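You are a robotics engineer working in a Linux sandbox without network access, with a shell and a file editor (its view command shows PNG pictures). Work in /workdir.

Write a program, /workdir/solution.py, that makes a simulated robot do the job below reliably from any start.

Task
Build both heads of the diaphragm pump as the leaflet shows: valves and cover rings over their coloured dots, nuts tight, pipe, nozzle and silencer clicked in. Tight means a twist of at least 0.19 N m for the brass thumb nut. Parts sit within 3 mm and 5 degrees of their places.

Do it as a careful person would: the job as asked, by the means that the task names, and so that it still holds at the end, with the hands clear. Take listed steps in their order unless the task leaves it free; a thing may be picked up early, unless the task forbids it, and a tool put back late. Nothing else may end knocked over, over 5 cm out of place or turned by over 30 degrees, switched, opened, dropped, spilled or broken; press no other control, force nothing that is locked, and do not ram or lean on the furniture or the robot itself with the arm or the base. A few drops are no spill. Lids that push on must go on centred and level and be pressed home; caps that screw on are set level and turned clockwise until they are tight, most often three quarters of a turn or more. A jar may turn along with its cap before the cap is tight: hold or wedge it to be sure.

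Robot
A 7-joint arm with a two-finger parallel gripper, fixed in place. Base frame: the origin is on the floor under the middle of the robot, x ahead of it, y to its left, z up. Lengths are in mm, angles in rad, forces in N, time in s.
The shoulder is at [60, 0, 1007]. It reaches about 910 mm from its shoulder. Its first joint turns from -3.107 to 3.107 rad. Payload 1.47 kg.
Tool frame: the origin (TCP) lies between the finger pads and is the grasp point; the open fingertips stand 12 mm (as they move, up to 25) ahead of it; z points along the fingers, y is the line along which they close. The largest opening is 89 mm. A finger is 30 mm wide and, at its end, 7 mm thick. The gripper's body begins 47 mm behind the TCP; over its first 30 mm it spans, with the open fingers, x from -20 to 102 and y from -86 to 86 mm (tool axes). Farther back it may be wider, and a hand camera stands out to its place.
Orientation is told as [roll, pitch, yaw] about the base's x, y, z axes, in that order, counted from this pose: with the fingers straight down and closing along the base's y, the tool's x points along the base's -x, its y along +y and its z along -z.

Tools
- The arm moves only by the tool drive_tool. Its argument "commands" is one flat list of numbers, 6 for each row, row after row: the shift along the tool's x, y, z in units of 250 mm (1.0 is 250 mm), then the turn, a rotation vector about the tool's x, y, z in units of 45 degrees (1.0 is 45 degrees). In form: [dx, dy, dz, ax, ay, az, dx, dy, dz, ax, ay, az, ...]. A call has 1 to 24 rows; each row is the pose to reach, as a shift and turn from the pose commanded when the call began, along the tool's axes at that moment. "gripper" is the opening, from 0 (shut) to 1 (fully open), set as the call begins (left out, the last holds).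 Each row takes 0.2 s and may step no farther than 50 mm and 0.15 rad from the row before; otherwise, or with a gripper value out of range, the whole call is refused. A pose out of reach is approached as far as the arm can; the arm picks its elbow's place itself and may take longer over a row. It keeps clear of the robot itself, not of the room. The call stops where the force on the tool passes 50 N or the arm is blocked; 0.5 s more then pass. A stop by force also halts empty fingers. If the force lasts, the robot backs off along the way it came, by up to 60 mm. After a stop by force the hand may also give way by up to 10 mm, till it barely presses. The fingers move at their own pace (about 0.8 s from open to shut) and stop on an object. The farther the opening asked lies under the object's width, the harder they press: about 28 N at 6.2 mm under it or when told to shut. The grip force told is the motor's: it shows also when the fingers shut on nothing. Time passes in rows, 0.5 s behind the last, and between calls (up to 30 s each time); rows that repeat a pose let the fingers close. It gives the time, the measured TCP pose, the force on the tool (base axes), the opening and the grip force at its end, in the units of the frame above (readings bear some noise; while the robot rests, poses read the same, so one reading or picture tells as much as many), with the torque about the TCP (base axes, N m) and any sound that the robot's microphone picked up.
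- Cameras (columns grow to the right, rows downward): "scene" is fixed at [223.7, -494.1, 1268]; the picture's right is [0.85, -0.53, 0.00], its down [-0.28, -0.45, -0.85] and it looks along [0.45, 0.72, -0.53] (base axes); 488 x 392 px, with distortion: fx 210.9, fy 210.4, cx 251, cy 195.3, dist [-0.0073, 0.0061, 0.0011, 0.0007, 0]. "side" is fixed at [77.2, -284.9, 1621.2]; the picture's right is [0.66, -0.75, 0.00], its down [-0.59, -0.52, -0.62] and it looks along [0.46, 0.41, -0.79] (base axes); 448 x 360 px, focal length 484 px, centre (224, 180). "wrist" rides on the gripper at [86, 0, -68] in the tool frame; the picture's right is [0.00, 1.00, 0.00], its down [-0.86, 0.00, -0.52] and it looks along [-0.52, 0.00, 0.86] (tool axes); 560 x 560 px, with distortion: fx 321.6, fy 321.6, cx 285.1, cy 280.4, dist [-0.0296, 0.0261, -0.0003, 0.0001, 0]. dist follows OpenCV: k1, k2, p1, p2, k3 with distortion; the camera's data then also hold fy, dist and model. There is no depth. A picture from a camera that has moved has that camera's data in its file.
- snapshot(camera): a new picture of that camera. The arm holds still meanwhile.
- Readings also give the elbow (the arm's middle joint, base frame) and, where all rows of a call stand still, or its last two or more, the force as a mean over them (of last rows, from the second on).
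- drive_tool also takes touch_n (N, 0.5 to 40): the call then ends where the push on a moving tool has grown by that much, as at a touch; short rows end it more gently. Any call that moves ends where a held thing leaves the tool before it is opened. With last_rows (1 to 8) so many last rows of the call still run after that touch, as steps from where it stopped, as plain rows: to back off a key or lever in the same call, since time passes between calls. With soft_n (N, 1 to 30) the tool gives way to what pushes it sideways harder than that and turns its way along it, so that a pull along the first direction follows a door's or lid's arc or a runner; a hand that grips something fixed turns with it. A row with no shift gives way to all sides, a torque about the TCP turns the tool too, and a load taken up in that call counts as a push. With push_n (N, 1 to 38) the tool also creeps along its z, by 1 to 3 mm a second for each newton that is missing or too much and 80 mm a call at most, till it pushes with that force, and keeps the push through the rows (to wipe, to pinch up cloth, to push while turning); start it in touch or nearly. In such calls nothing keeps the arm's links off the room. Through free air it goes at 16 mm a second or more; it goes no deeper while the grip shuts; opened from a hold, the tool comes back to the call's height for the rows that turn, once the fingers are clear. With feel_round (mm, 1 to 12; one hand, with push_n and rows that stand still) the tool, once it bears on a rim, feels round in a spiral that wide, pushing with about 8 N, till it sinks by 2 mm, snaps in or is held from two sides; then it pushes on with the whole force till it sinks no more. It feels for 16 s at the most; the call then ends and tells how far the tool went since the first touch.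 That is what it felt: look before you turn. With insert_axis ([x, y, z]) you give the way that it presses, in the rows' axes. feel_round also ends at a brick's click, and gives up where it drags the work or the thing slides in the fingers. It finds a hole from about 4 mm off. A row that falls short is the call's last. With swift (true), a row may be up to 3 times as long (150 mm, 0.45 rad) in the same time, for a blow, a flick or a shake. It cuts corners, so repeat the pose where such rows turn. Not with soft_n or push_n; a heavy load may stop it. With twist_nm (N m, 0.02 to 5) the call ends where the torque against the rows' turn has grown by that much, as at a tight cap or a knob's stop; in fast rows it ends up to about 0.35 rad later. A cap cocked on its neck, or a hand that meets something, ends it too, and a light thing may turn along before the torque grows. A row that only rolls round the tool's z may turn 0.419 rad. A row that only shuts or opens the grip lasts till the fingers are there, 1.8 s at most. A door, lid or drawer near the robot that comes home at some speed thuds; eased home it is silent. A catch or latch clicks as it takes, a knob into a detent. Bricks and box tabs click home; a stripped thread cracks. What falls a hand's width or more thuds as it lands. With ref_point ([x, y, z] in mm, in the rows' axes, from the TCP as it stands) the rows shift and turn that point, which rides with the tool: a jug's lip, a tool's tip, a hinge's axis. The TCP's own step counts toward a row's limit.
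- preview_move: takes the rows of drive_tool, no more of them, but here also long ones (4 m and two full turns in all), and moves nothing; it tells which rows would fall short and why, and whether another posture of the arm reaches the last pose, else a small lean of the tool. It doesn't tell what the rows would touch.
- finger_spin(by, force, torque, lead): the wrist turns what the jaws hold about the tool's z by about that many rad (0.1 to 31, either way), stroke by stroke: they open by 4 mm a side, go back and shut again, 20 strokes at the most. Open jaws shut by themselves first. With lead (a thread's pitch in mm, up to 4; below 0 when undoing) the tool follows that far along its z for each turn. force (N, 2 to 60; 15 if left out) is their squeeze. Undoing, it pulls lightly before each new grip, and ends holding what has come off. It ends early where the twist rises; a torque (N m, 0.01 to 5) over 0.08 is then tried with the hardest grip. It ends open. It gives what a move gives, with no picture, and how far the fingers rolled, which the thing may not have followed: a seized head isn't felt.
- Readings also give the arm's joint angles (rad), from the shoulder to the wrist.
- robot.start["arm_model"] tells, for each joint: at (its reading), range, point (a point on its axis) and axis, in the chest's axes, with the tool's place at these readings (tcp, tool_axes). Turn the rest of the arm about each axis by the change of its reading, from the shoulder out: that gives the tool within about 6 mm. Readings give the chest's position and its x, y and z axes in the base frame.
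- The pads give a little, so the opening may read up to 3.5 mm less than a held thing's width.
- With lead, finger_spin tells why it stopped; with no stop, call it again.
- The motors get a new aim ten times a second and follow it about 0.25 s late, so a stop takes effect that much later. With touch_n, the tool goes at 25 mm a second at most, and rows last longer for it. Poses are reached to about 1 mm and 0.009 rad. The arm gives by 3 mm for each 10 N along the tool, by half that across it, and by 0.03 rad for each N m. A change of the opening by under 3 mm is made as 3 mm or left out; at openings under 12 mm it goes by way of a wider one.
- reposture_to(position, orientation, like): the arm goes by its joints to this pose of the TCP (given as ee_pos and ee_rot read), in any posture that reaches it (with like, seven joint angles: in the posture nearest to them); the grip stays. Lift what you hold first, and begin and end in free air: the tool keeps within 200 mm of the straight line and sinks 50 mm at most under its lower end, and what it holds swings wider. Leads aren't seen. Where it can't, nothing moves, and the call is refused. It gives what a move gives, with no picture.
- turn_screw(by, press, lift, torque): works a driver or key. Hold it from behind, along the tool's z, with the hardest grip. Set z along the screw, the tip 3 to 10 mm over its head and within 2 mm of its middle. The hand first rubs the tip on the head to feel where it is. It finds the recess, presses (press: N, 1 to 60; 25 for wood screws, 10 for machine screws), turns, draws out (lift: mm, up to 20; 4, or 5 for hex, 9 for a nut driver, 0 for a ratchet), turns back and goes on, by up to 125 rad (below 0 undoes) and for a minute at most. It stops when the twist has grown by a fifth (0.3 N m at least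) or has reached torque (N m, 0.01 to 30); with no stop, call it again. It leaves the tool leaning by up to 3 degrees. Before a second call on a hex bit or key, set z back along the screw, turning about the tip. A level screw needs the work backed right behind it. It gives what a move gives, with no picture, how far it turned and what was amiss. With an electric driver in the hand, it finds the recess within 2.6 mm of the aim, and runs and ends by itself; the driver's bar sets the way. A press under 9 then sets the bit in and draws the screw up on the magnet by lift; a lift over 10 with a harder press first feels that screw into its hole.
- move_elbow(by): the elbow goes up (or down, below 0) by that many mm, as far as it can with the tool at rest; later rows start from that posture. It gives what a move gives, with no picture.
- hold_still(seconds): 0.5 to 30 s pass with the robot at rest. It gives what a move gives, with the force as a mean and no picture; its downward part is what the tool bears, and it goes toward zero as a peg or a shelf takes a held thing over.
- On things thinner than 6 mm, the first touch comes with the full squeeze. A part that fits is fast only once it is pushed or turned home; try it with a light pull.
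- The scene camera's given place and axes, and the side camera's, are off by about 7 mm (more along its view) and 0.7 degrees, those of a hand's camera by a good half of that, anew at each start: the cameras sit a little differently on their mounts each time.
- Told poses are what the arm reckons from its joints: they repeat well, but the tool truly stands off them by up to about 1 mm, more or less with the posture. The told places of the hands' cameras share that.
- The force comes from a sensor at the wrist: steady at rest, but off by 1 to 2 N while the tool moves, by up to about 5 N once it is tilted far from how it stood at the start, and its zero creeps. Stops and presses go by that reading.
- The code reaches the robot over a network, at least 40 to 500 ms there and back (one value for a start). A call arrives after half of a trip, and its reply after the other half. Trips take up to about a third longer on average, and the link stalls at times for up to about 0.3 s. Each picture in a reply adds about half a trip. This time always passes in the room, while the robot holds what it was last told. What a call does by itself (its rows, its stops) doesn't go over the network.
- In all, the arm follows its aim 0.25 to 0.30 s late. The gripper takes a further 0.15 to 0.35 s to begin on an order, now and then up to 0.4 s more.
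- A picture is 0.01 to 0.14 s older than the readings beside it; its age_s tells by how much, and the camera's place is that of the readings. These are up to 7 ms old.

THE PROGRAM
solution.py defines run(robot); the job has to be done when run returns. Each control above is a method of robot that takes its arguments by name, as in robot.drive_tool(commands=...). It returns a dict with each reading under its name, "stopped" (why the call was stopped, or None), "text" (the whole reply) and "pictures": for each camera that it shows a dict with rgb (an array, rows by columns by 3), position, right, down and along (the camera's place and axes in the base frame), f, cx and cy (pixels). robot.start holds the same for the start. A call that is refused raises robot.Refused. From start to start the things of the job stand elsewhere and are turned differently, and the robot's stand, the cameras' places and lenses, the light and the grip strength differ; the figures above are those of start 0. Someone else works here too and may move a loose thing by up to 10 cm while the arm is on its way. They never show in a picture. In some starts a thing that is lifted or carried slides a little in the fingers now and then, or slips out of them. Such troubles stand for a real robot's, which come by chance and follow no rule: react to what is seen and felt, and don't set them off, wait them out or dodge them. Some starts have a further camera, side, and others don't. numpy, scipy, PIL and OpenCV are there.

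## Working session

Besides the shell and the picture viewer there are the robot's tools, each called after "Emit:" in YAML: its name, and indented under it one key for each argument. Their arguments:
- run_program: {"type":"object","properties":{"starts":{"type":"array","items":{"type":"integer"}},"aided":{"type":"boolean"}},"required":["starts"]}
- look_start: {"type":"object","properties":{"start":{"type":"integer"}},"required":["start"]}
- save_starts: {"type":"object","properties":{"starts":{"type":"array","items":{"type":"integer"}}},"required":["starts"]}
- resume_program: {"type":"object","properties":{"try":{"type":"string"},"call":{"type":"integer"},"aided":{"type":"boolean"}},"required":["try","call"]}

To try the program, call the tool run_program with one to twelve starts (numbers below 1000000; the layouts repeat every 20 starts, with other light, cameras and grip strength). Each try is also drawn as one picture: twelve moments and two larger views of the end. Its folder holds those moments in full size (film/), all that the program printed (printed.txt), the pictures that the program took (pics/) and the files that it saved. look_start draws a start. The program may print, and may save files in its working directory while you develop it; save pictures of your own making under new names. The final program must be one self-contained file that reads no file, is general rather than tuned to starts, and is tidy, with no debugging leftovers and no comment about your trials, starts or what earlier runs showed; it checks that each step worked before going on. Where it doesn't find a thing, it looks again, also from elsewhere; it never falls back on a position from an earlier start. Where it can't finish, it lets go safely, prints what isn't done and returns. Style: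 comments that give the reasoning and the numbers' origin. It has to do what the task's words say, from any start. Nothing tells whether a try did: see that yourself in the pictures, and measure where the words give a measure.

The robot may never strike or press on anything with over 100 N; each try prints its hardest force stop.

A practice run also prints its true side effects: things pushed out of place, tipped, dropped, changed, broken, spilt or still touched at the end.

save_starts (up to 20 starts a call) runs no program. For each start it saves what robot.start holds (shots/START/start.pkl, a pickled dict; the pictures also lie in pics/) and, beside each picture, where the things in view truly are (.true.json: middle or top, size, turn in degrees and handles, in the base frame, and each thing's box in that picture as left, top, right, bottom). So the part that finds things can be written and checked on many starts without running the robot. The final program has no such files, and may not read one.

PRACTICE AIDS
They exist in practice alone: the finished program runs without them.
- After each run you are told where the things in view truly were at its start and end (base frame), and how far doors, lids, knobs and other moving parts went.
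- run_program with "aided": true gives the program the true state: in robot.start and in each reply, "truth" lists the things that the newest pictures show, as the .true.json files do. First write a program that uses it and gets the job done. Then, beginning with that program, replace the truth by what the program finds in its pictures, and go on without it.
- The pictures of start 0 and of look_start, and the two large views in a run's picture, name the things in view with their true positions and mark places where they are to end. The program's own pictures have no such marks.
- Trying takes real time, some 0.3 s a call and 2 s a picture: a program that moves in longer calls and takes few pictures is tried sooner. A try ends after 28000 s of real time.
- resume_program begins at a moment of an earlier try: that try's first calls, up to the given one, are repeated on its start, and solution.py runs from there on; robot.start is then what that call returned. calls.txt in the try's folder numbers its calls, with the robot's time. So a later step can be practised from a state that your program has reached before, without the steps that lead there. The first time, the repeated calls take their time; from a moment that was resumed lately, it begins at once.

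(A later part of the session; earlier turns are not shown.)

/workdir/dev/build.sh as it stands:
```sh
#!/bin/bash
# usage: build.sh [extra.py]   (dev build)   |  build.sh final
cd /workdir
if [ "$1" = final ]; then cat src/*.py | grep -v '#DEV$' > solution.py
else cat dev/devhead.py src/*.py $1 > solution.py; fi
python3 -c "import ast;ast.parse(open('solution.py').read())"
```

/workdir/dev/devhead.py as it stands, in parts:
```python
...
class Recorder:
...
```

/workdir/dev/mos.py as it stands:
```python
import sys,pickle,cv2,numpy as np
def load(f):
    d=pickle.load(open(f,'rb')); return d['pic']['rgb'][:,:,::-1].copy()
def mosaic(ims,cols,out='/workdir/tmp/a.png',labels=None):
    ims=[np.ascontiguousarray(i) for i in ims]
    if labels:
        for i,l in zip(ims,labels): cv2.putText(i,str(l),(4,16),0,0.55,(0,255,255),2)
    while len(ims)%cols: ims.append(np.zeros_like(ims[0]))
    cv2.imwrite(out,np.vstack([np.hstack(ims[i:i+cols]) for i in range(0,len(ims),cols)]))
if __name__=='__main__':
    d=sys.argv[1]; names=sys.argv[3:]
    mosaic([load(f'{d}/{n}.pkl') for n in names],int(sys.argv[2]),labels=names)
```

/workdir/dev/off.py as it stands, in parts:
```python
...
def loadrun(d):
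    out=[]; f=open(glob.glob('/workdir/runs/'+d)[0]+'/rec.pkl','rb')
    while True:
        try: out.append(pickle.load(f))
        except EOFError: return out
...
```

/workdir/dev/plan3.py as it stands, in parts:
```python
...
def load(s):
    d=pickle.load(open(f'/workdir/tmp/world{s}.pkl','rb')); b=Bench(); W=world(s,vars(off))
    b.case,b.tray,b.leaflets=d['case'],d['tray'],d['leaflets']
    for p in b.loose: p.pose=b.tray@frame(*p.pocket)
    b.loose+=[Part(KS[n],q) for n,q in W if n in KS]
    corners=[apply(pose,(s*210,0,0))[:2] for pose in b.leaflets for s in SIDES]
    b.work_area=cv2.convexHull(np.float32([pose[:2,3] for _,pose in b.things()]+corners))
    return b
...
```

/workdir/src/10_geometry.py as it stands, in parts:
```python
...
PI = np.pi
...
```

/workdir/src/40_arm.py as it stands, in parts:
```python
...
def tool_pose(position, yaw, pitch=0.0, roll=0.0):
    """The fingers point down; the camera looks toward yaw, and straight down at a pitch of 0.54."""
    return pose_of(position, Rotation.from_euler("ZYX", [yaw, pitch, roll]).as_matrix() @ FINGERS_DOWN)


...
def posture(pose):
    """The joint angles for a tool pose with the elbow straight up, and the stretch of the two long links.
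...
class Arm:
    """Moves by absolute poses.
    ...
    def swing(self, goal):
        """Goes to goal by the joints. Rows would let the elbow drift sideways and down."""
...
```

```bash
cd /workdir && grep -n -B28 -A12 "fingers missed" runs/020_start128/log.txt | cut -c1-260; ls runs/020_start128
```

```text
203-[176]    drive 6 {'touch_n': 4.5} [377.98  14.33 878.08] [-0.17 -0.34 -0.03] [ 0.  -0.1 -1.1] 56.0 [-0.02  2.7  -1.45] 
204-[177]    drive 11 {'touch_n': 4.5} [378.28  14.43 870.88] [ 0.13 -0.24 -0.23] [ 0.  -0.2 -0.9] 56.0 [-0.02  2.71 -1.45] 
205-[177] entered [ 0.13 -0.24 57.57] [ 0.  -0.1  0.2]
206-[178]    drive 16 {'touch_n': 8} [377.78  14.83 828.08] [-0.37  0.16 -0.23] [ 0.1 -0.4 -0.9] 56.0 [-0.02  2.77 -1.45] 
207-[179]    drive 20 {'touch_n': 6} [377.58  14.73 813.58] [-0.57  0.06  4.27] [-0.2 -0.7  0.4] 56.0 [-0.02  2.78 -1.46] stopped in row 18: TOUCH
208-[179] lowered [-0.57  0.06  0.27] [-0.2 -0.6  1.5]
209-[180]    drive 1 {'gripper': 0.6966292134831461} [378.38  14.23 813.38] [ 0.8 -0.5 -0.2] [ 0.2 -0.2  0.6] 61.4 [-0.02  2.77 -1.46] 
210-[181]    drive 7 {} [377.98  14.83 864.88] [0.4  0.1  0.26] [ 0.2  0.  -0.1] 61.4 [-0.02  2.72 -1.46] 
211-[183]     offset [ 0.44  0.71  0.87 -0.14  0.4   0.54]
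212-[183] pump [-0.16  0.11 -0.05  0.   -0.    0.01] 0.816 399
213-[183] guide [-0.08 -0.1  -0.    0.    0.   -0.09] 0.936 142
214-[183] SEATED valve block [-0.66  0.25] -0.004 0.964 199
215-[183]    aside plan 0 7.036 0.912 56 [array([179.,  -0.,  -7.]), array([180.,   0.,  -7.])]
216-[183] ASIDE valve block [355.24 -91.82] [620. -40.] [0. 0.]
217-[184]    drive 2 {} [377.88  14.73 889.18] [0.3 0.  0.1] [ 0.1 -0.1  0.2] 61.4 [-0.02  2.69 -1.46] 
218-[185]    drive 1 {'gripper': 0.7640449438202247} [377.88  14.63 889.08] [ 0.3 -0.1  0. ] [ 0.  -0.1  0.2] 67.5 [-0.03  2.69 -1.46] 
219-[186]    swing [353.87 -40.37 890.27] [-0.02 -0.76 -0.34] 67.5 [ 0.02 -0.   -0.03  0.   -0.02 -0.01  0.01] 298.6 
220-[187]    swing [329.87 -94.37 891.77] [-0.32 -0.42 -0.37] 67.5 [ 0.    0.   -0.    0.   -0.   -0.01  0.  ] 300.0 
221-[188]    drive 7 {'touch_n': 6.0} [330.27 -94.27 790.57] [ 0.08 -0.32 -0.27] [ 0.3 -0.3  0.3] 67.5 [-0.02  2.85 -0.55] 
222-[190]     offset [ 0.16  0.68  0.9  -1.37 -1.43  0.31]
223-[190] seen valve block [ 0.47  0.56 -0.    0.   -0.   -0.13] 0.919 260 grip [ 1.57  0.   -0.12] 68
224-[191]    drive 5 {'touch_n': 4.5} [329.67 -93.27 774.27] [0.03 0.15 0.43] [ 0.1 -0.3  0.2] 67.5 [-0.03  2.86 -0.57] 
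225-[192]    drive 3 {'touch_n': 4.5} [329.27 -93.47 767.97] [-0.37 -0.05  0.22] [ 0.6 -0.2  0.7] 67.5 [-0.03  2.86 -0.58] 
226-[194]     offset [ 0.56  0.88  0.8  -1.37 -1.43  0.31]
227-[195]    drive 1 {'gripper': 0.0} [329.87 -92.87 768.87] [0.23 0.55 1.12] [ 1.  -0.2  3.9] 0.0 [-0.03  2.87 -0.58] 
228-[195] gripped [ 0.   -0.09  0.03  0.   -0.   -0.  ] 0.922 0.0 [ 1.  -0.2  3.9]
229-[196]    drive 1 {'gripper': 0.7640449438202247} [329.87 -92.97 767.47] [ 0.23  0.45 -0.28] [ 0.  -0.6  0.5] 67.5 [-0.03  2.86 -0.58] 
230-[197]    drive 6 {'touch_n': 8} [329.77 -93.27 791.37] [-0.42  0.68  0.53] [ 0.  -0.6  0. ] 67.5 [-0.02  2.86 -0.54] 
231:[197] TROUBLE the fingers missed the valve block
232-[199]    drive 6 {} [330.37 -94.27 892.27] [ 0.18 -0.32  0.25] [ 0.2 -0.4  0.1] 67.5 [-0.02  2.74 -0.46] 
233-[200]    swing [329.96 -93.77 989.97] [-0.32  0.34 -0.03] 67.5 [-0.02 -0.    0.01  0.    0.01 -0.   -0.01] 319.8 
234-[201]    swing [ 330.16  -94.07 1088.27] [-0.21  0.2   0.29] 67.5 [ 0.01 -0.01 -0.01  0.01 -0.   -0.01 -0.  ] 321.0 
235-[202]    drive 1 {'gripper': 0.0} [ 330.16  -94.37 1087.87] [-0.21 -0.1  -0.11] [ 0.2 -0.1  0.1] 0.0 [-0.01  2.27 -0.32] 
236-[203]    swing [ 137.76  338.13 1087.57] [-0.2   0.18 -0.41] 0.0 [-0.08 -0.    0.07  0.01  0.03 -0.02 -0.02] 325.9 
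237-[205]     offset [ 0.37  0.66  1.14 -2.01 -2.1  -0.48]
238-[206]    swing [ 259.86  162.33 1087.58] [ 0.05 -0.09 -0.4 ] 0.0 [-0.07 -0.01  0.04  0.01  0.03 -0.02 -0.03] 329.0 
239-[208]     offset [ 0.09  0.67  0.94 -1.7  -0.15  0.58]
240-[209]    swing [ 312.95  -49.87 1088.38] [ 0.28 -0.27  0.4 ] 0.0 [-0. -0. -0.  0.  0. -0. -0.] 335.5 
241-[211]     offset [ 0.75  0.73  1.02 -1.09 -0.96 -0.53]
242-[212]    swing [ 329.76 -217.47 1087.88] [ 0.26  0.84 -0.1 ] 0.0 [ 0.04 -0.   -0.03  0.01 -0.01 -0.01  0.01] 338.9 
243-[214]     offset [ 0.45  0.34  0.77 -0.02  0.12  1.01]
calls.txt
film
film.png
log.txt
o0198_trouble.jpg
o0260_trouble.jpg
o0321_trouble.jpg
o0382_trouble.jpg
o0443_trouble.jpg
o0504_trouble.jpg
o0565_trouble.jpg
pics
printed.txt
rec.pkl
solution.py
```

```bash
cd /workdir && cat dev/v.py; python3 dev/v.py 3 520 020_start128:190 020_start128:194 020_start128:198; sed -n '243,330p' runs/020_start128/log.txt | grep -v offset | cut -c1-230
```

```text
import sys; sys.path.insert(0,'/workdir/dev')
from off import *
# usage: v.py out cols size run:call:x,y,w ...
ims=[];recs={}
cols,size=int(sys.argv[1]),int(sys.argv[2])
for a in sys.argv[3:]:
    p=a.split(':'); r=p[0]
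    if r not in recs: recs[r]=loadrun(r)
    rec=recs[r]; i=int(p[1])
    while rec[i][0]!='snapshot': i-=1
    im=picof(rec,i)['rgb'][:,:,::-1]
    if len(p)>2: x,y,w=map(int,p[2].split(',')); im=im[y:y+w,x:x+w]
    im=cv2.resize(im,(size,size),interpolation=cv2.INTER_CUBIC); cv2.putText(im,f'{r[-3:]}:{i}',(3,14),0,0.5,(0,255,255),1); ims.append(im)
while len(ims)%cols: ims.append(ims[0]*0)
cv2.imwrite('/workdir/tmp/a.png',np.vstack([np.hstack(ims[i:i+cols]) for i in range(0,len(ims),cols)]))
[215]    swing [ 558.16 -172.28 1088.08] [-0.43 -0.6   0.1 ] 0.0 [-0.01 -0.    0.01  0.    0.01  0.   -0.01] 344.0 
[218]    swing [ 584.36   53.33 1087.88] [-0.07 -1.79 -0.11] 0.0 [-0.01 -0.    0.    0.    0.01 -0.   -0.01] 347.6 
[221]    swing [ 511.66  271.02 1088.28] [-0.34 -0.56  0.3 ] 0.0 [-0.03 -0.01  0.02  0.01  0.01 -0.   -0.01] 350.5 
[224]    swing [ 355.56  435.92 1087.89] [ 0.69 -1.25 -0.09] 0.0 [ 0.02 -0.   -0.02  0.    0.    0.   -0.  ] 354.1 
[226]    case? [433.06  10.68] -3.862 0.907 [-0.26 -2.36  6.69]
[226]    leaflet [(array([699.,  38.]), 0.74)]
[226]    check nozzle [508.06 273.19] [0.07 0.  ] 0.845 625
[226]    check silencer [446.23 393.93] [ 0.08 -0.03] 0.879 494
[226]    check pipe [450.86 311.06] [ 0.3  -0.12] 0.874 895
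[226]    check blue cover [ 638.39 -220.25] [-0.37 -0.57] 0.912 1501
[226]    check silver cover [ 493.4  -104.17] [ 0.01 -0.62] 0.892 1960
[226]    check thumb nut [366.66 393.1 ] [-0.64  1.23] 0.789 627
[226]    check thumb nut [378.32 333.54] [-0.4   0.89] 0.809 780
[226]    check thumb nut [350.59 236.79] [-0.39  0.57] 0.819 725
[226]    check thumb nut [514.84 200.17] [-0.57  0.85] 0.844 999
[226]    check green valve [596.63 209.59] [-0.51  0.02] 0.762 1150
[226]    check green valve [333.55 196.19] [ 0.48 -0.85] 0.787 766
[226]    check red valve [629.66 109.69] [-0.45  0.17] 0.808 956
[226]    check red valve [379.11 276.31] [-0.17  0.8 ] 0.752 1341
[226] map [('blue c', [638.0, -220.0]), ('silver', [493.0, -104.0]), ('thumb ', [367.0, 393.0]), ('thumb ', [378.0, 334.0]), ('thumb ', [351.0, 237.0]), ('thumb ', [515.0, 200.0]), ('green ', [597.0, 210.0]), ('green ', [334.0, 19
[226]    likely valve block [(0.6, [357.0, -60.0, 720.0]), (0.3, [355.0, -92.0, 720.0]), (0.29, [375.0, 15.0, 811.0]), (0.28, [270.0, -9.0, 720.0]), (0.2, [309.0, -42.0, 720.0])]
[227]    drive 1 {'gripper': 1.0} [ 354.76  437.42 1088.09] [-0.11  0.25  0.11] [ 0.6 -0.2  0.5] 89.0 [-0.02  2.14 -0.  ] 
[228]    swing [354.06 436.91 986.79] [-0.81 -0.25 -0.48] 89.0 [-0.   -0.    0.    0.01  0.   -0.01 -0.  ] 375.5 
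[229]    swing [354.46 437.61 885.99] [-0.41  0.45 -0.56] 89.0 [-0.01  0.    0.02  0.   -0.    0.    0.  ] 376.7 
[230]    swing [343.56 332.91 886.89] [-0.12  0.03  0.34] 89.0 [-0.01 -0.    0.    0.01  0.   -0.01  0.  ] 378.1 
[231]    swing [332.36 228.61 886.59] [-0.14  0.01  0.04] 89.0 [-0.01 -0.    0.01  0.01  0.01 -0.   -0.  ] 379.5 
[232]    swing [321.46 123.41 886.19] [ 0.15 -0.9  -0.36] 89.0 [ 0.    0.   -0.01  0.   -0.   -0.    0.  ] 381.0 
[233]    swing [309.96  19.41 886.39] [-0.16 -0.62 -0.16] 89.0 [-0.02 -0.01  0.01  0.01  0.01 -0.01 -0.01] 382.6 
[234]    swing [310.16  19.21 886.19] [ 0.04 -0.82 -0.36] 89.0 [-0.02 -0.    0.01  0.01  0.01 -0.01 -0.01] 383.9 
[235]    drive 2 {'touch_n': 6.0} [309.86  20.11 905.89] [-0.26  0.08  0.19] [ 0.2 -0.2  0.3] 89.0 [ 0.01  2.91 -1.77] 
[238]    drive 1 {'gripper': 1.0} [309.86  20.11 905.79] [-0.26  0.08  0.09] [ 0.  -0.3  0.5] 89.0 [ 0.01  2.91 -1.77] 
[239]    swing [365.16   1.51 894.99] [0.32 0.07 0.49] 89.0 [ 0.   -0.   -0.01  0.    0.   -0.   -0.  ] 389.5 
[240]    swing [419.56 -17.79 883.39] [ 0.01 -0.64  0.1 ] 89.0 [-0.01 -0.    0.    0.    0.   -0.   -0.  ] 391.1 
[241]    drive 2 {'touch_n': 6.0} [419.56 -17.09 887.19] [ 0.01  0.06 -0.11] [ 0.  -0.5  0. ] 89.0 [ 0.    2.41 -0.52] 
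[244]    drive 1 {'gripper': 1.0} [419.46 -17.19 887.09] [-0.09 -0.04 -0.21] [-0.2 -0.4  0.1] 89.0 [ 0.    2.41 -0.52] 
[245]    swing [408.66 -71.09 884.99] [-0.12 -0.63 -0.23] 89.0 [ 0.08 -0.   -0.08  0.   -0.01 -0.01  0.  ] 395.9 
[246]    swing [ 397.66 -124.09  882.59] [-0.35 -0.31 -0.55] 89.0 [ 0.01  0.   -0.01  0.    0.   -0.    0.  ] 397.4 
[247]    drive 2 {'touch_n': 6.0} [ 397.96 -123.89  887.09] [-0.05 -0.11 -0.21] [ 0.3 -0.5  0.1] 89.0 [-0.01  2.4   0.51] 
[250]    drive 1 {'gripper': 1.0} [ 397.86 -123.89  886.99] [-0.15 -0.11 -0.31] [ 0.2 -0.3  0.1] 89.0 [-0.01  2.4   0.51] 
[251]    swing [385.76 -91.69 886.99] [0.04 0.15 0.08] 89.0 [-0.  0.  0.  0. -0.  0. -0.] 402.3 
[252]    swing [373.86 -59.59 886.49] [ 0.43  0.31 -0.02] 89.0 [-0.02  0.    0.02  0.    0.01 -0.   -0.01] 403.9 
[253]    swing [361.36 -27.29 886.49] [0.22 0.67 0.38] 89.0 [-0.03 -0.    0.03  0.    0.   -0.01 -0.  ] 405.5 
[254]    drive 2 {'touch_n': 6.0} [361.16 -27.69 903.29] [0.02 0.27 0.1 ] [-0.3 -0.1  0. ] 89.0 [0.03 2.63 2.2 ] 
[257]    drive 1 {'gripper': 1.0} [361.16 -27.79 903.19] [ 0.02  0.17 -0.  ] [-0.4 -0.2  0. ] 89.0 [0.03 2.63 2.2 ] 
[258]    swing [334.26 -57.69 896.69] [-0.74 -0.53 -0.85] 89.0 [-0.02 -0.    0.01  0.01  0.01 -0.01 -0.01] 410.8 
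[259]    swing [308.86 -86.69 891.89] [-0.01 -0.33  0.  ] 89.0 [-0.02  0.    0.01  0.    0.01 -0.   -0.02] 412.0 
[259] TROUBLE it found no way there; nothing moved
[261]    swing [308.66 -86.19 989.79] [-0.2   0.34 -0.14] 89.0 [-0.01 -0.    0.01  0.    0.01 -0.   -0.01] 413.7 
[262]    swing [ 308.76  -86.59 1087.89] [-0.1   0.1  -0.09] 89.0 [-0.01 -0.    0.01  0.    0.   -0.   -0.  ] 414.9 
[263]    drive 1 {'gripper': 0.0} [ 308.96  -86.39 1087.79] [ 0.1   0.3  -0.19] [-0.1  0.   0.1] 0.0 [0.01 2.31 1.89] 
[264]    swing [ 280.76  353.91 1087.89] [ 0.05  0.69 -0.09] 0.0 [ 0.  0. -0.  0.  0.  0.  0.] 419.6 
[267]    swing [ 368.16  107.01 1088.19] [-0.27 -1.46  0.21] 0.0 [-0.05 -0.01  0.04  0.01  0.02 -0.02 -0.02] 422.6 
[270]    swing [ 349.85 -150.09 1087.59] [-0.47  0.25 -0.4 ] 0.0 [ 0.01 -0.   -0.01  0.01  0.   -0.   -0.  ] 429.1 
[273]    swing [ 292.66 -345.29 1087.58] [-0.24  0.01 -0.4 ] 0.0 [-0.02  0.01  0.02 -0.    0.    0.01 -0.01] 432.0 
[276]    swing [ 537.05 -359.3  1088.08] [0.01 0.18 0.1 ] 0.0 [-0.16  0.    0.16 -0.   -0.01  0.    0.  ] 436.3 
[279]    swing [ 644.25 -122.99 1087.98] [-0.01  1.2  -0.  ] 0.0 [-0.34 -0.    0.34  0.   -0.    0.    0.  ] 439.4 
[282]    swing [ 642.15  134.11 1088.48] [ 0.14 -0.25  0.5 ] 0.0 [-0.52 -0.    0.53  0.   -0.01 -0.    0.01] 443.3 
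[285]    swing [ 530.25  367.01 1087.98] [-0.44 -0.73 -0.  ] 0.0 [-0.71 -0.    0.72  0.01 -0.02 -0.    0.02] 446.6 
[287]    case? [433.06  10.68] -3.862 0.859 [-0.82 -1.9   7.05]
[287]    leaflet [(array([698.,  38.]), 0.64)]
[287]    check nozzle [508.46 272.88] [-0.12 -0.06] 0.842 398
[287]    check silencer [446.63 393.62] [ 0.24 -0.08] 0.907 374
[287]    check pipe [451.26 310.75] [-0.45  0.04] 0.922 614
[287]    check blue cover [ 638.39 -220.25] [-0.16 -0.37] 0.884 2171
[287]    check silver cover [ 493.4  -104.17] [ 0.03 -0.45] 0.886 2129
[287]    check thumb nut [366.66 393.1 ] [-0.12  0.39] 0.887 390
[287]    check thumb nut [378.32 333.54] [0.17 0.09] 0.89 401
[287]    check thumb nut [350.59 236.79] [0.05 0.05] 0.893 261
[287]    check thumb nut [514.84 200.17] [-0.34  0.05] 0.901 760
[287]    check green valve [596.63 209.59] [-0.05 -0.28] 0.774 967
[287]    check green valve [333.55 196.19] [ 0.53 -0.42] 0.788 381
```

View /workdir/tmp/a.png

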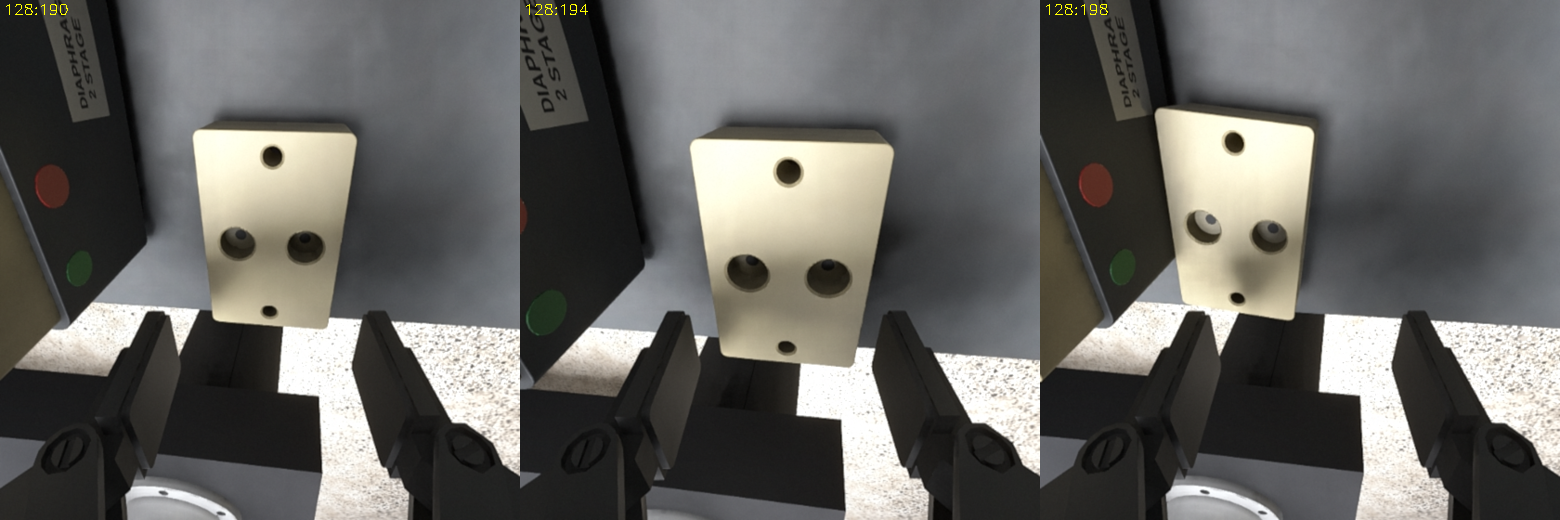

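```bash
cd /workdir && sed -n '255,264p' runs/020_start128/calls.txt | cut -c1-300; cat dev/replay.py dev/off.py; python3 - <<'E'
import sys; sys.path.insert(0,'/workdir/dev')
from off import *
rec=loadrun('020_start128')
for i in (235,239,254,258,259): print(i,rec[i][0],rec[i][1] if rec[i][0]!='drive_tool' else '',rec[i][2]['joint angles'] if 'joint angles' in rec[i][2] else '')
print(rec[0][2]['arm_model'])
E
```

```text
255 408.4 s hold_still
256 408.6 s snapshot
257 409.6 s drive_tool
258 410.8 s reposture_to
259 412.0 s reposture_to
260 412.3 s snapshot
261 413.7 s reposture_to
262 414.9 s reposture_to
263 416.8 s drive_tool
264 419.6 s reposture_to
import sys,time; sys.path.insert(0,'/workdir/dev')
import off
from off import *
off.check_map=lambda b:None
off.DEG=D; off.SKIP_NUTS=True
class Fake:
    class Refused(Exception): pass
    def __init__(s,rec): s.rec=rec; s.i=0; s.start=rec[0][2]
    def __getattr__(s,n):
        def f(**kw):
            s.i+=1; assert s.rec[s.i][0]==n,(s.i,n,s.rec[s.i][0])
            o=dict(s.rec[s.i][2])
            if n=='snapshot': o['pictures']={'wrist':picof(s.rec,s.i)}
            return o
        return f
def surveyed(run):
    b=Builder(Fake(loadrun(run))); b.survey(); return b
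import glob,pickle,sys,os,cv2,numpy as np
np.set_printoptions(precision=2,suppress=True,linewidth=200)
sys.path.insert(0,'/workdir/dev')
from mos import mosaic
def log(*a): pass
def extra(r): return ''
def overlay(*a,**k): pass
for _f in sorted(glob.glob('/workdir/src/*.py')): exec(compile(open(_f).read(),_f,'exec'))
def rundir(n): return glob.glob(f'/workdir/runs/{int(n):03d}_*')[0]
def loadrec(n):
    out=[]; f=open(rundir(n)+'/rec.pkl','rb')
    while True:
        try: out.append(pickle.load(f))
        except EOFError: return out
def picof(rec,i):
    p=dict(rec[i][2]['pictures']['wrist']); p['rgb']=cv2.imdecode(p['rgb'],1); return p
def viewof(rec,i,corr=np.eye(4)):
    j=i
    while 'finger_gap' not in rec[j][2]: j-=1
    return View(picof(rec,i),rec[j][2]['finger_gap'],corr)
def draw(view,items,k=3,box=None,size=None):
    im=cv2.resize(view.rgb.astype('uint8')[:,:,::-1],None,fx=k,fy=k,interpolation=cv2.INTER_CUBIC)
    for it in items:
        for u in view.edges_of(*it)[1]: cv2.circle(im,tuple(int(a) for a in (u+.5)*k),1,(255,0,255),-1)
    if box: x,y,w=[int(k*b) for b in box]; im=im[max(y,0):y+w,max(x,0):x+w]
    return cv2.resize(im,(size,size),interpolation=cv2.INTER_AREA) if size else im
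D=np.array([1,1,1,57.3,57.3,57.3])
def loadrun(d):
    out=[]; f=open(glob.glob('/workdir/runs/'+d)[0]+'/rec.pkl','rb')
    while True:
        try: out.append(pickle.load(f))
        except EOFError: return out
def survey_views(s):
    rec=loadrun((f'0[01][09]_start{s}' if s<40 else f'015_start{s}')); return [viewof(rec,i) for i,r in enumerate(rec) if r[0]=='snapshot']
235 drive_tool  [0.22, -0.827, 0.007, 2.909, -0.216, 1.005, -1.77]
239 reposture_to {'position': [364.3775616812405, 0.7317501259849929, 893.6063322586045], 'orientation': [-0.0005003066107462928, -0.1990631883968048, -1.790725785036856], 'like': [0.12526656594558097, -0.42193844921703033, 0.0, 2.6646472839197726, -0.22711107510324155, 0.9795061921688065, -1.0918262796123344]} [0.126, -0.422, -0.007, 2.665, -0.225, 0.979, -1.094]
254 drive_tool  [0.194, -0.37, 0.031, 2.632, -0.513, 1.119, 2.204]
258 reposture_to {'position': [334.544499796728, -57.87051333402042, 896.649498114436], 'orientation': [0.0006518283077250331, 0.26577915971772526, 1.1758857820140831], 'like': [-0.026371519111441446, -0.5027748857957917, 0.0, 2.716799538616062, -0.2882836380379137, 1.0442367311993443, 2.0983256224459614]} [-0.049, -0.504, 0.014, 2.723, -0.279, 1.037, 2.087]
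259 reposture_to {'position': [308.4068671642185, -87.0700950730261, 890.997308305772], 'orientation': [0.0008410185923704572, 0.03264297300253238, 0.9090753648958967], 'like': [-0.31071439169400694, -0.6469797235089705, 0.0, 2.82882265400036, -0.03790534055650788, 0.9715544258762892, 1.9429846265664548]} [-0.33, -0.646, 0.012, 2.831, -0.024, 0.969, 1.927]
{'at': [0.69866, -0.22515, 0.00297, 1.89752, 0.0007, 1.46992, -2.44032], 'range': [[-3.05433, 3.05433], [-2.02458, 2.05949], [-3.05433, 3.05433], [-0.05236, 3.15905], [-3.05433, 3.05433], [-1.65806, 3.10669], [-3.05433, 3.05433]], 'point': [[60.0, 0.0, 0.0], [60.0, 0.0, 0.0], [9.9, -42.1, 285.6], [49.0, -9.1, 297.3], [315.2, 216.0, 339.7], [315.2, 216.0, 339.7], [373.2, 265.0, 242.7]], 'axis': [[0.0, 0.0, 1.0], [-0.6432, 0.7657, 0.0], [-0.171, -0.1436, 0.9747], [-0.6454, 0.7638, -0.0007], [0.7599, 0.6421, -0.1013], [-0.6454, 0.7639, 0.0], [-0.0005, -0.0004, -1.0]], 'slides': [False, False, False, False, False, False, False], 'tcp': [373.2, 264.9, 92.9], 'tool_axes': [[-1.0, -0.0002, 0.0005], [-0.0002, 1.0, -0.0004], [-0.0005, -0.0004, -1.0]]}
```

```bash
cd /workdir && cat > dev/x_near.py <<'E'

def run(robot):
    robot=Recorder(robot); arm=Arm(robot); arm.offset=np.array([.4,.7,.9,0,0,0])
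    for z,wrist,pitch in ((886,2.3,-0.2),(886,0,0),(886,-1.5,0),(886,1.5,0.5),(886,-2.3,-0.2),(1000,0,0),(1000,2.3,0),(950,0,-0.6),(950,0,0.6)):
        ok=None
        for r in range(300,100,-12):
            ang=-0.5
            p=tool_pose((60+r*np.cos(ang),r*np.sin(ang),z),ang+PI-wrist,pitch)
            j,s=posture(p)
            try: arm.swing(p); ok=(r,j[[1,3,5,6]],round(s))
            except robot.Refused as e:
                print(z,wrist,pitch,'last ok',ok,'refused',r,j[[1,3,5,6]],round(s),str(e)[:60]); break
        else: print(z,wrist,pitch,'all ok',ok)
        arm.swing(tool_pose((330,-150,1000),-0.5+PI-wrist,0))
E
dev/build.sh dev/x_near.py
```

```text
(no output)
```

Emit:
resume_program:
  try: "020_start128"
  call: 12

```text
start 128: the program ran to its end; ended at 114 s after 74 calls; force stops 0; side effects: none; picture: runs/021_start128/film.png
truly, at the start (base frame, mm): pump crankcase middle [436.0, 60.0, 784.0], turned -4.0 degrees; black diaphragm middle [501.0, 397.0, 736.0], turned -87.0 degrees; cream valve block middle [355.0, -92.0, 732.0], turned 89.0 degrees; green check valve middle [334.0, 195.0, 730.0], turned -33.0 degrees; red check valve middle [379.0, 277.0, 730.0], turned 180.0 degrees; blue head cover middle [638.0, -221.0, 734.0], turned -80.0 degrees; black diaphragm middle [505.0, 333.0, 736.0], turned -87.0 degrees; cream valve block middle [401.0, -221.0, 732.0], turned -5.0 degrees; green check valve middle [596.0, 209.0, 730.0], turned -122.0 degrees; red check valve middle [629.0, 109.0, 730.0], turned -170.0 degrees; silver head cover middle [493.0, -104.0, 734.0], turned -117.0 degrees; brass thumb nut middle [350.0, 237.0, 727.0], turned 118.0 degrees; brass thumb nut middle [514.0, 200.0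, 727.0], turned -58.0 degrees; brass thumb nut middle [378.0, 334.0, 727.0], turned 61.0 degrees; brass thumb nut middle [366.0, 393.0, 727.0], turned -28.0 degrees; copper bridge pipe middle [451.0, 311.0, 751.0], turned -87.0 degrees
truly, at the end (base frame, mm): pump crankcase middle [436.0, 60.0, 784.0], turned -4.0 degrees; black diaphragm middle [501.0, 397.0, 736.0], turned -87.0 degrees; cream valve block middle [355.0, -92.0, 732.0], turned 89.0 degrees; green check valve middle [334.0, 195.0, 730.0], turned -33.0 degrees; red check valve middle [379.0, 277.0, 730.0], turned 180.0 degrees; blue head cover middle [638.0, -221.0, 734.0], turned -80.0 degrees; black diaphragm middle [505.0, 333.0, 736.0], turned -87.0 degrees; cream valve block middle [401.0, -221.0, 732.0], turned -5.0 degrees; green check valve middle [596.0, 209.0, 730.0], turned -122.0 degrees; red check valve middle [629.0, 109.0, 730.0], turned -170.0 degrees; silver head cover middle [493.0, -104.0, 734.0], turned -117.0 degrees; brass thumb nut middle [350.0, 237.0, 727.0], turned 118.0 degrees; brass thumb nut middle [514.0, 200.0, 727.0], turned -58.0 degrees; brass thumb nut middle [378.0, 334.0, 727.0], turned 61.0 degrees; brass thumb nut middle [366.0, 393.0, 727.0], turned -28.0 degrees; copper bridge pipe middle [451.0, 311.0, 751.0], turned -87.0 degrees
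886 2.3 -0.2 last ok (276, array([-0.7 ,  2.92,  0.82,  2.06]), 205) refused 264 [-0.77  2.95  0.85  2.06] 195 it found no way there; nothing moved
886 0 0 last ok (252, array([-0.7 ,  2.88,  0.96,  0.  ]), 216) refused 240 [-0.77  2.91  0.99  0.  ] 207 it found no way there; nothing moved
886 -1.5 0 last ok (252, array([-0.7 ,  2.88,  0.96, -1.5 ]), 216) refused 240 [-0.77  2.91  0.99 -1.5 ] 207 it found no way there; nothing moved
886 1.5 0.5 last ok (120, array([-1.24,  3.1 ,  1.64,  2.34]), 151) refused 108 [-1.3   3.11  1.71  2.37] 147 it found no way there; nothing moved
886 -2.3 -0.2 last ok (252, array([-0.84,  2.98,  0.89, -2.06]), 186) refused 240 [-0.91  3.01  0.93 -2.06] 177 it found no way there; nothing moved
1000 0 0 last ok (276, array([-0.71,  2.55,  1.3 ,  0.  ]), 312) refused 264 [-0.76  2.58  1.32  0.  ] 305 it found no way there; nothing moved
1000 2.3 0 last ok (276, array([-0.71,  2.55,  1.3 ,  2.3 ]), 312) refused 264 [-0.76  2.58  1.32  2.3 ] 305 it found no way there; nothing moved
950 0 -0.6 last ok (120, array([-0.7 ,  2.69,  1.75,  0.  ]), 273) refused 108 [-0.75  2.72  1.77  0.  ] 265 it found no way there; nothing moved
950 0 0.6 last ok None refused 300 [-1.16  3.13  0.57 -0.  ] 143 it found no way there; nothing moved
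```

```bash
cd /workdir && python3 - <<'E'
import sys; sys.path.insert(0,'/workdir/dev')
from off import *
for d in sorted(glob.glob('runs/01[5-9]_*')+glob.glob('runs/02*')):
    rec=loadrun(d.split('/')[-1])
    J=np.array([r[2]['joint angles'] for r in rec if r[0]=='reposture_to'])
    K=np.array([r[2]['joint angles'] for r in rec if r[0]=='drive_tool'])
    if len(J) and len(K): print(d[5:],'swing min j2',J[J[:,1].argmin()],'rows',K[K[:,1].argmin()][:4])
rec=loadrun('021_start128')
for r in rec[1:]: print(r[2]['joint angles'],r[2]['elbow']) if r[2]['joint angles'][1]<-0.68 else 0
E
```

```text
015_start41 swing min j2 [ 1.13 -0.32  0.3   2.09 -0.45  1.42  1.72] rows [ 1.28 -1.76 -0.69  2.24]
015_start49 swing min j2 [ 1.09 -0.32  0.34  2.09 -0.44  1.41  1.72] rows [ 1.05 -1.75 -0.71  2.  ]
015_start56 swing min j2 [ 1.11 -0.32  0.32  2.09 -0.45  1.41  1.72] rows [ 1.05 -1.75 -0.7   2.01]
015_start58 swing min j2 [ 1.11 -0.32  0.32  2.09 -0.45  1.41  1.71] rows [ 1.05 -1.75 -0.71  2.  ]
016_start61 swing min j2 [ 1.17 -0.49  0.41  2.21 -0.36  1.42  1.66] rows [ 1.36 -1.8  -0.63  2.33]
016_start69 swing min j2 [ 1.17 -0.49  0.41  2.21 -0.35  1.42  1.66] rows [ 1.36 -1.79 -0.62  2.32]
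016_start73 swing min j2 [ 1.17 -0.49  0.41  2.21 -0.36  1.42  1.66] rows [ 1.36 -1.8  -0.63  2.32]
016_start78 swing min j2 [ 1.15 -0.32  0.28  2.09 -0.46  1.41  1.72] rows [ 1.08 -1.77 -0.69  2.  ]
017_start66 swing min j2 [ 0.86 -0.58  0.04  2.29 -0.5   1.57  1.84] rows [ 0.75 -0.21 -0.05  1.92]
017_start72 swing min j2 [ 1.11 -0.71  0.05  2.36 -0.48  1.67  1.9 ] rows [ 0.94 -0.57 -0.3   2.19]
017_start76 swing min j2 [ 1.1  -0.71  0.05  2.37 -0.48  1.66  1.9 ] rows [ 0.99 -0.23 -0.01  2.14]
017_start78 swing min j2 [-0.77 -0.58  0.01  2.29  0.52  1.59 -1.88] rows [ 1.42 -0.1   0.04  1.8 ]
018_start102 swing min j2 [ 0.86 -0.58  0.04  2.29 -0.5   1.56  1.84] rows [ 1.58 -0.71 -1.01  1.92]
018_start105 swing min j2 [ 0.26 -0.79  0.01  2.96  0.01  0.43  0.  ] rows [-0.31 -0.72 -0.    2.52]
018_start107 swing min j2 [ 0.86 -0.58  0.04  2.29 -0.5   1.57  1.85] rows [ 1.59 -0.72 -1.01  1.92]
018_start111 swing min j2 [ 1.11 -0.71  0.04  2.36 -0.48  1.66  1.89] rows [ 1.41 -0.78 -0.93  1.98]
019_start100 swing min j2 [ 1.1  -0.71  0.05  2.37 -0.48  1.67  1.9 ] rows [ 0.1  -0.56  0.03  2.6 ]
019_start103 swing min j2 [-0.78 -0.57  0.02  2.29  0.53  1.59 -1.87] rows [ 0.7  -0.17 -0.08  2.27]
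019_start108 swing min j2 [-0.77 -0.58  0.01  2.29  0.52  1.59 -1.88] rows [ 1.16 -0.38  0.02  2.07]
019_start119 swing min j2 [ 1.11 -0.71  0.04  2.37 -0.48  1.66  1.9 ] rows [ 0.97 -0.22  0.    1.91]
020_start120 swing min j2 [ 0.86 -0.58  0.04  2.29 -0.5   1.57  1.85] rows [ 0.46 -0.26 -0.01  1.97]
020_start123 swing min j2 [ 1.1  -0.71  0.05  2.37 -0.48  1.66  1.9 ] rows [ 0.15 -0.34  0.01  2.55]
020_start128 swing min j2 [ 0.21 -0.79  0.01  2.95 -0.23  0.93 -1.76] rows [ 0.22 -0.83  0.01  2.91]
020_start132 swing min j2 [ 1.1  -0.71  0.05  2.37 -0.48  1.66  1.9 ] rows [ 0.99 -0.23 -0.01  2.15]
[-0.618, -0.705, 0.016, 2.922, 0.232, 0.819, 2.044] [-62.1, 87.2, 1264.1]
[-0.476, -0.702, -0.026, 2.883, -0.021, 0.962, 0.019] [-73.1, 67.0, 1264.8]
[-0.468, -0.703, -0.037, 2.882, -0.03, 0.962, -1.482] [-73.9, 66.1, 1264.1]
[-0.061, -0.735, 0.026, 2.929, -0.483, 1.192, 2.196] [-97.0, 10.8, 1260.1]
[0.024, -0.792, -0.031, 2.953, -0.506, 1.25, 2.236] [-112.0, -6.0, 1250.0]
[0.04, -0.855, -0.014, 2.983, -0.48, 1.286, 2.234] [-126.9, -8.0, 1239.0]
[0.061, -0.916, 0.005, 3.009, -0.452, 1.326, 2.239] [-140.1, -12.0, 1226.9]
[0.082, -0.981, 0.024, 3.033, -0.422, 1.372, 2.239] [-153.9, -16.0, 1214.1]
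[0.199, -1.045, -0.045, 3.049, -0.45, 1.457, 2.309] [-161.9, -47.3, 1198.8]
[0.206, -1.11, 0.005, 3.074, -0.398, 1.497, 2.304] [-174.2, -49.1, 1183.8]
[0.271, -1.176, -0.007, 3.087, -0.387, 1.567, 2.339] [-181.2, -67.0, 1167.9]
[0.332, -1.236, -0.003, 3.101, -0.365, 1.632, 2.375] [-185.1, -84.9, 1152.8]
[-0.361, -0.703, -0.047, 2.918, -0.262, 0.824, -2.028] [-81.1, 50.0, 1263.9]
[-0.353, -0.766, -0.044, 2.951, -0.257, 0.857, -2.028] [-95.9, 55.0, 1253.9]
[-0.347, -0.833, -0.044, 2.983, -0.253, 0.892, -2.03] [-111.8, 60.1, 1242.7]
[-0.489, -0.709, -0.01, 2.552, -0.01, 1.299, 0.005] [-73.1, 69.9, 1264.0]
[-0.506, -0.709, 0.005, 2.553, 0.0, 1.297, 2.3] [-72.0, 72.9, 1263.8]
[-0.489, -0.696, -0.01, 2.69, -0.007, 1.747, 0.005] [-71.0, 69.0, 1264.8]
```

View /workdir/runs/021_start128/film.png

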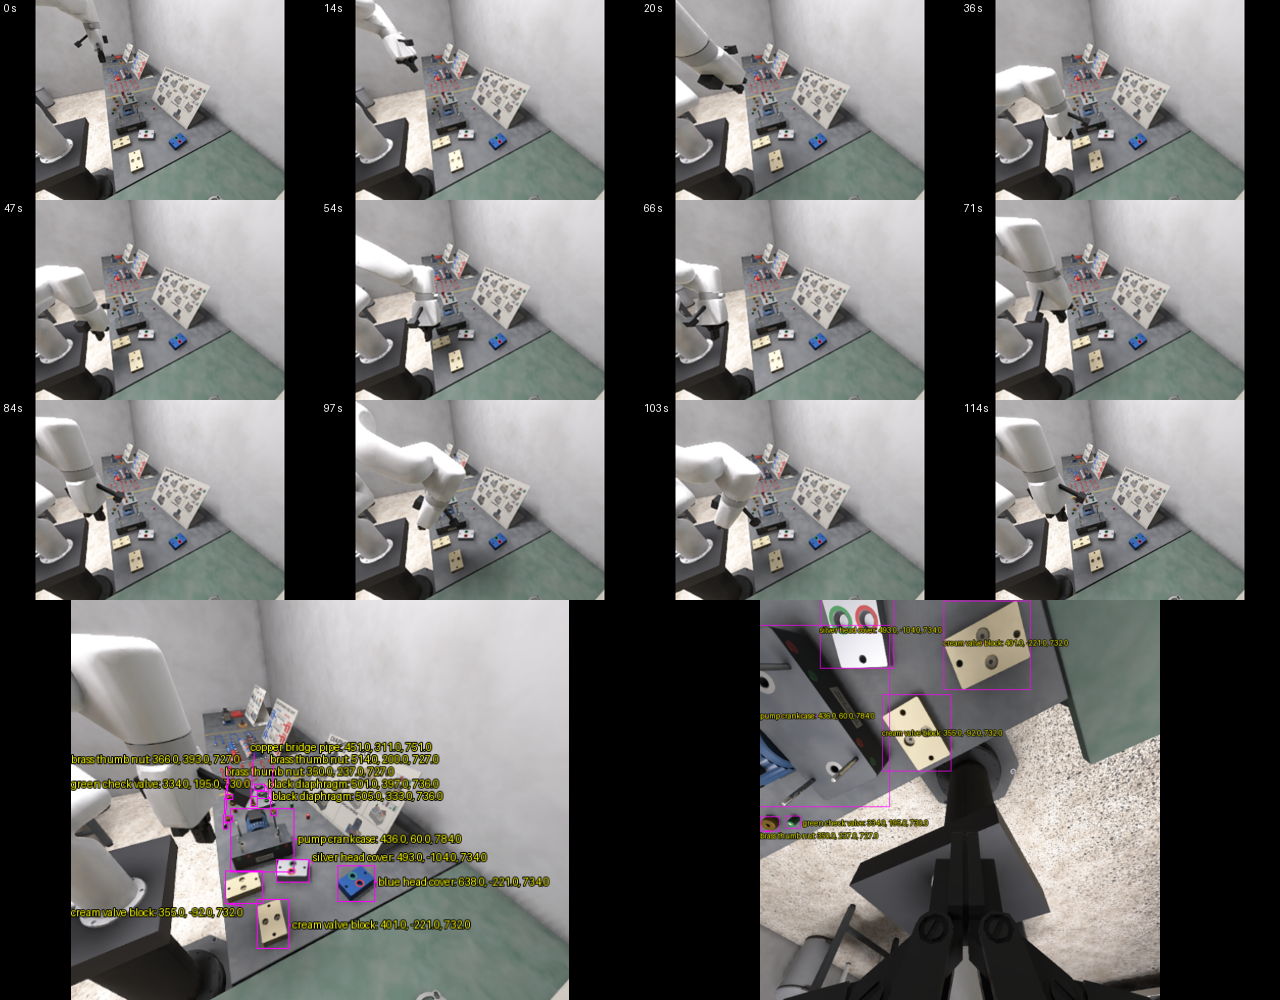

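```bash
cd /workdir && ls shots | head -30 | tr '\n' ' '; python3 - <<'E'
import cv2,glob,numpy as np,json
ims=[]
for s in (0,3,8,12,5,16):
    f=glob.glob(f'/workdir/shots/{s}/pics/*scene.png')[0]; im=cv2.imread(f); ims.append(cv2.resize(im,(610,490)))
    print(s,json.load(open(f.replace('.png','.json')))['position'], [json.load(open(g))['position'] for g in glob.glob(f'/workdir/shots/{s}/pics/*side.json')])
cv2.imwrite('/workdir/tmp/a.png',np.vstack([np.hstack(ims[:3]),np.hstack(ims[3:])]))
E
```

```text
0 1 10 11 12 13 14 15 16 17 18 19 2 3 4 5 6 7 8 9 0 [223.7, -494.1, 1268.0] [[77.2, -284.9, 1621.2]]
3 [51.4, 496.6, 1425.0] [[93.0, -665.3, 1784.6]]
8 [397.2, -644.8, 1266.6] [[-29.4, 715.3, 1359.0]]
12 [54.1, 495.2, 1267.1] [[309.0, 628.5, 1614.6]]
5 [403.5, 496.7, 1425.7] [[115.2, 669.0, 1507.6]]
16 [225.8, 497.1, 1427.2] [[97.6, 667.3, 1355.2]]
```

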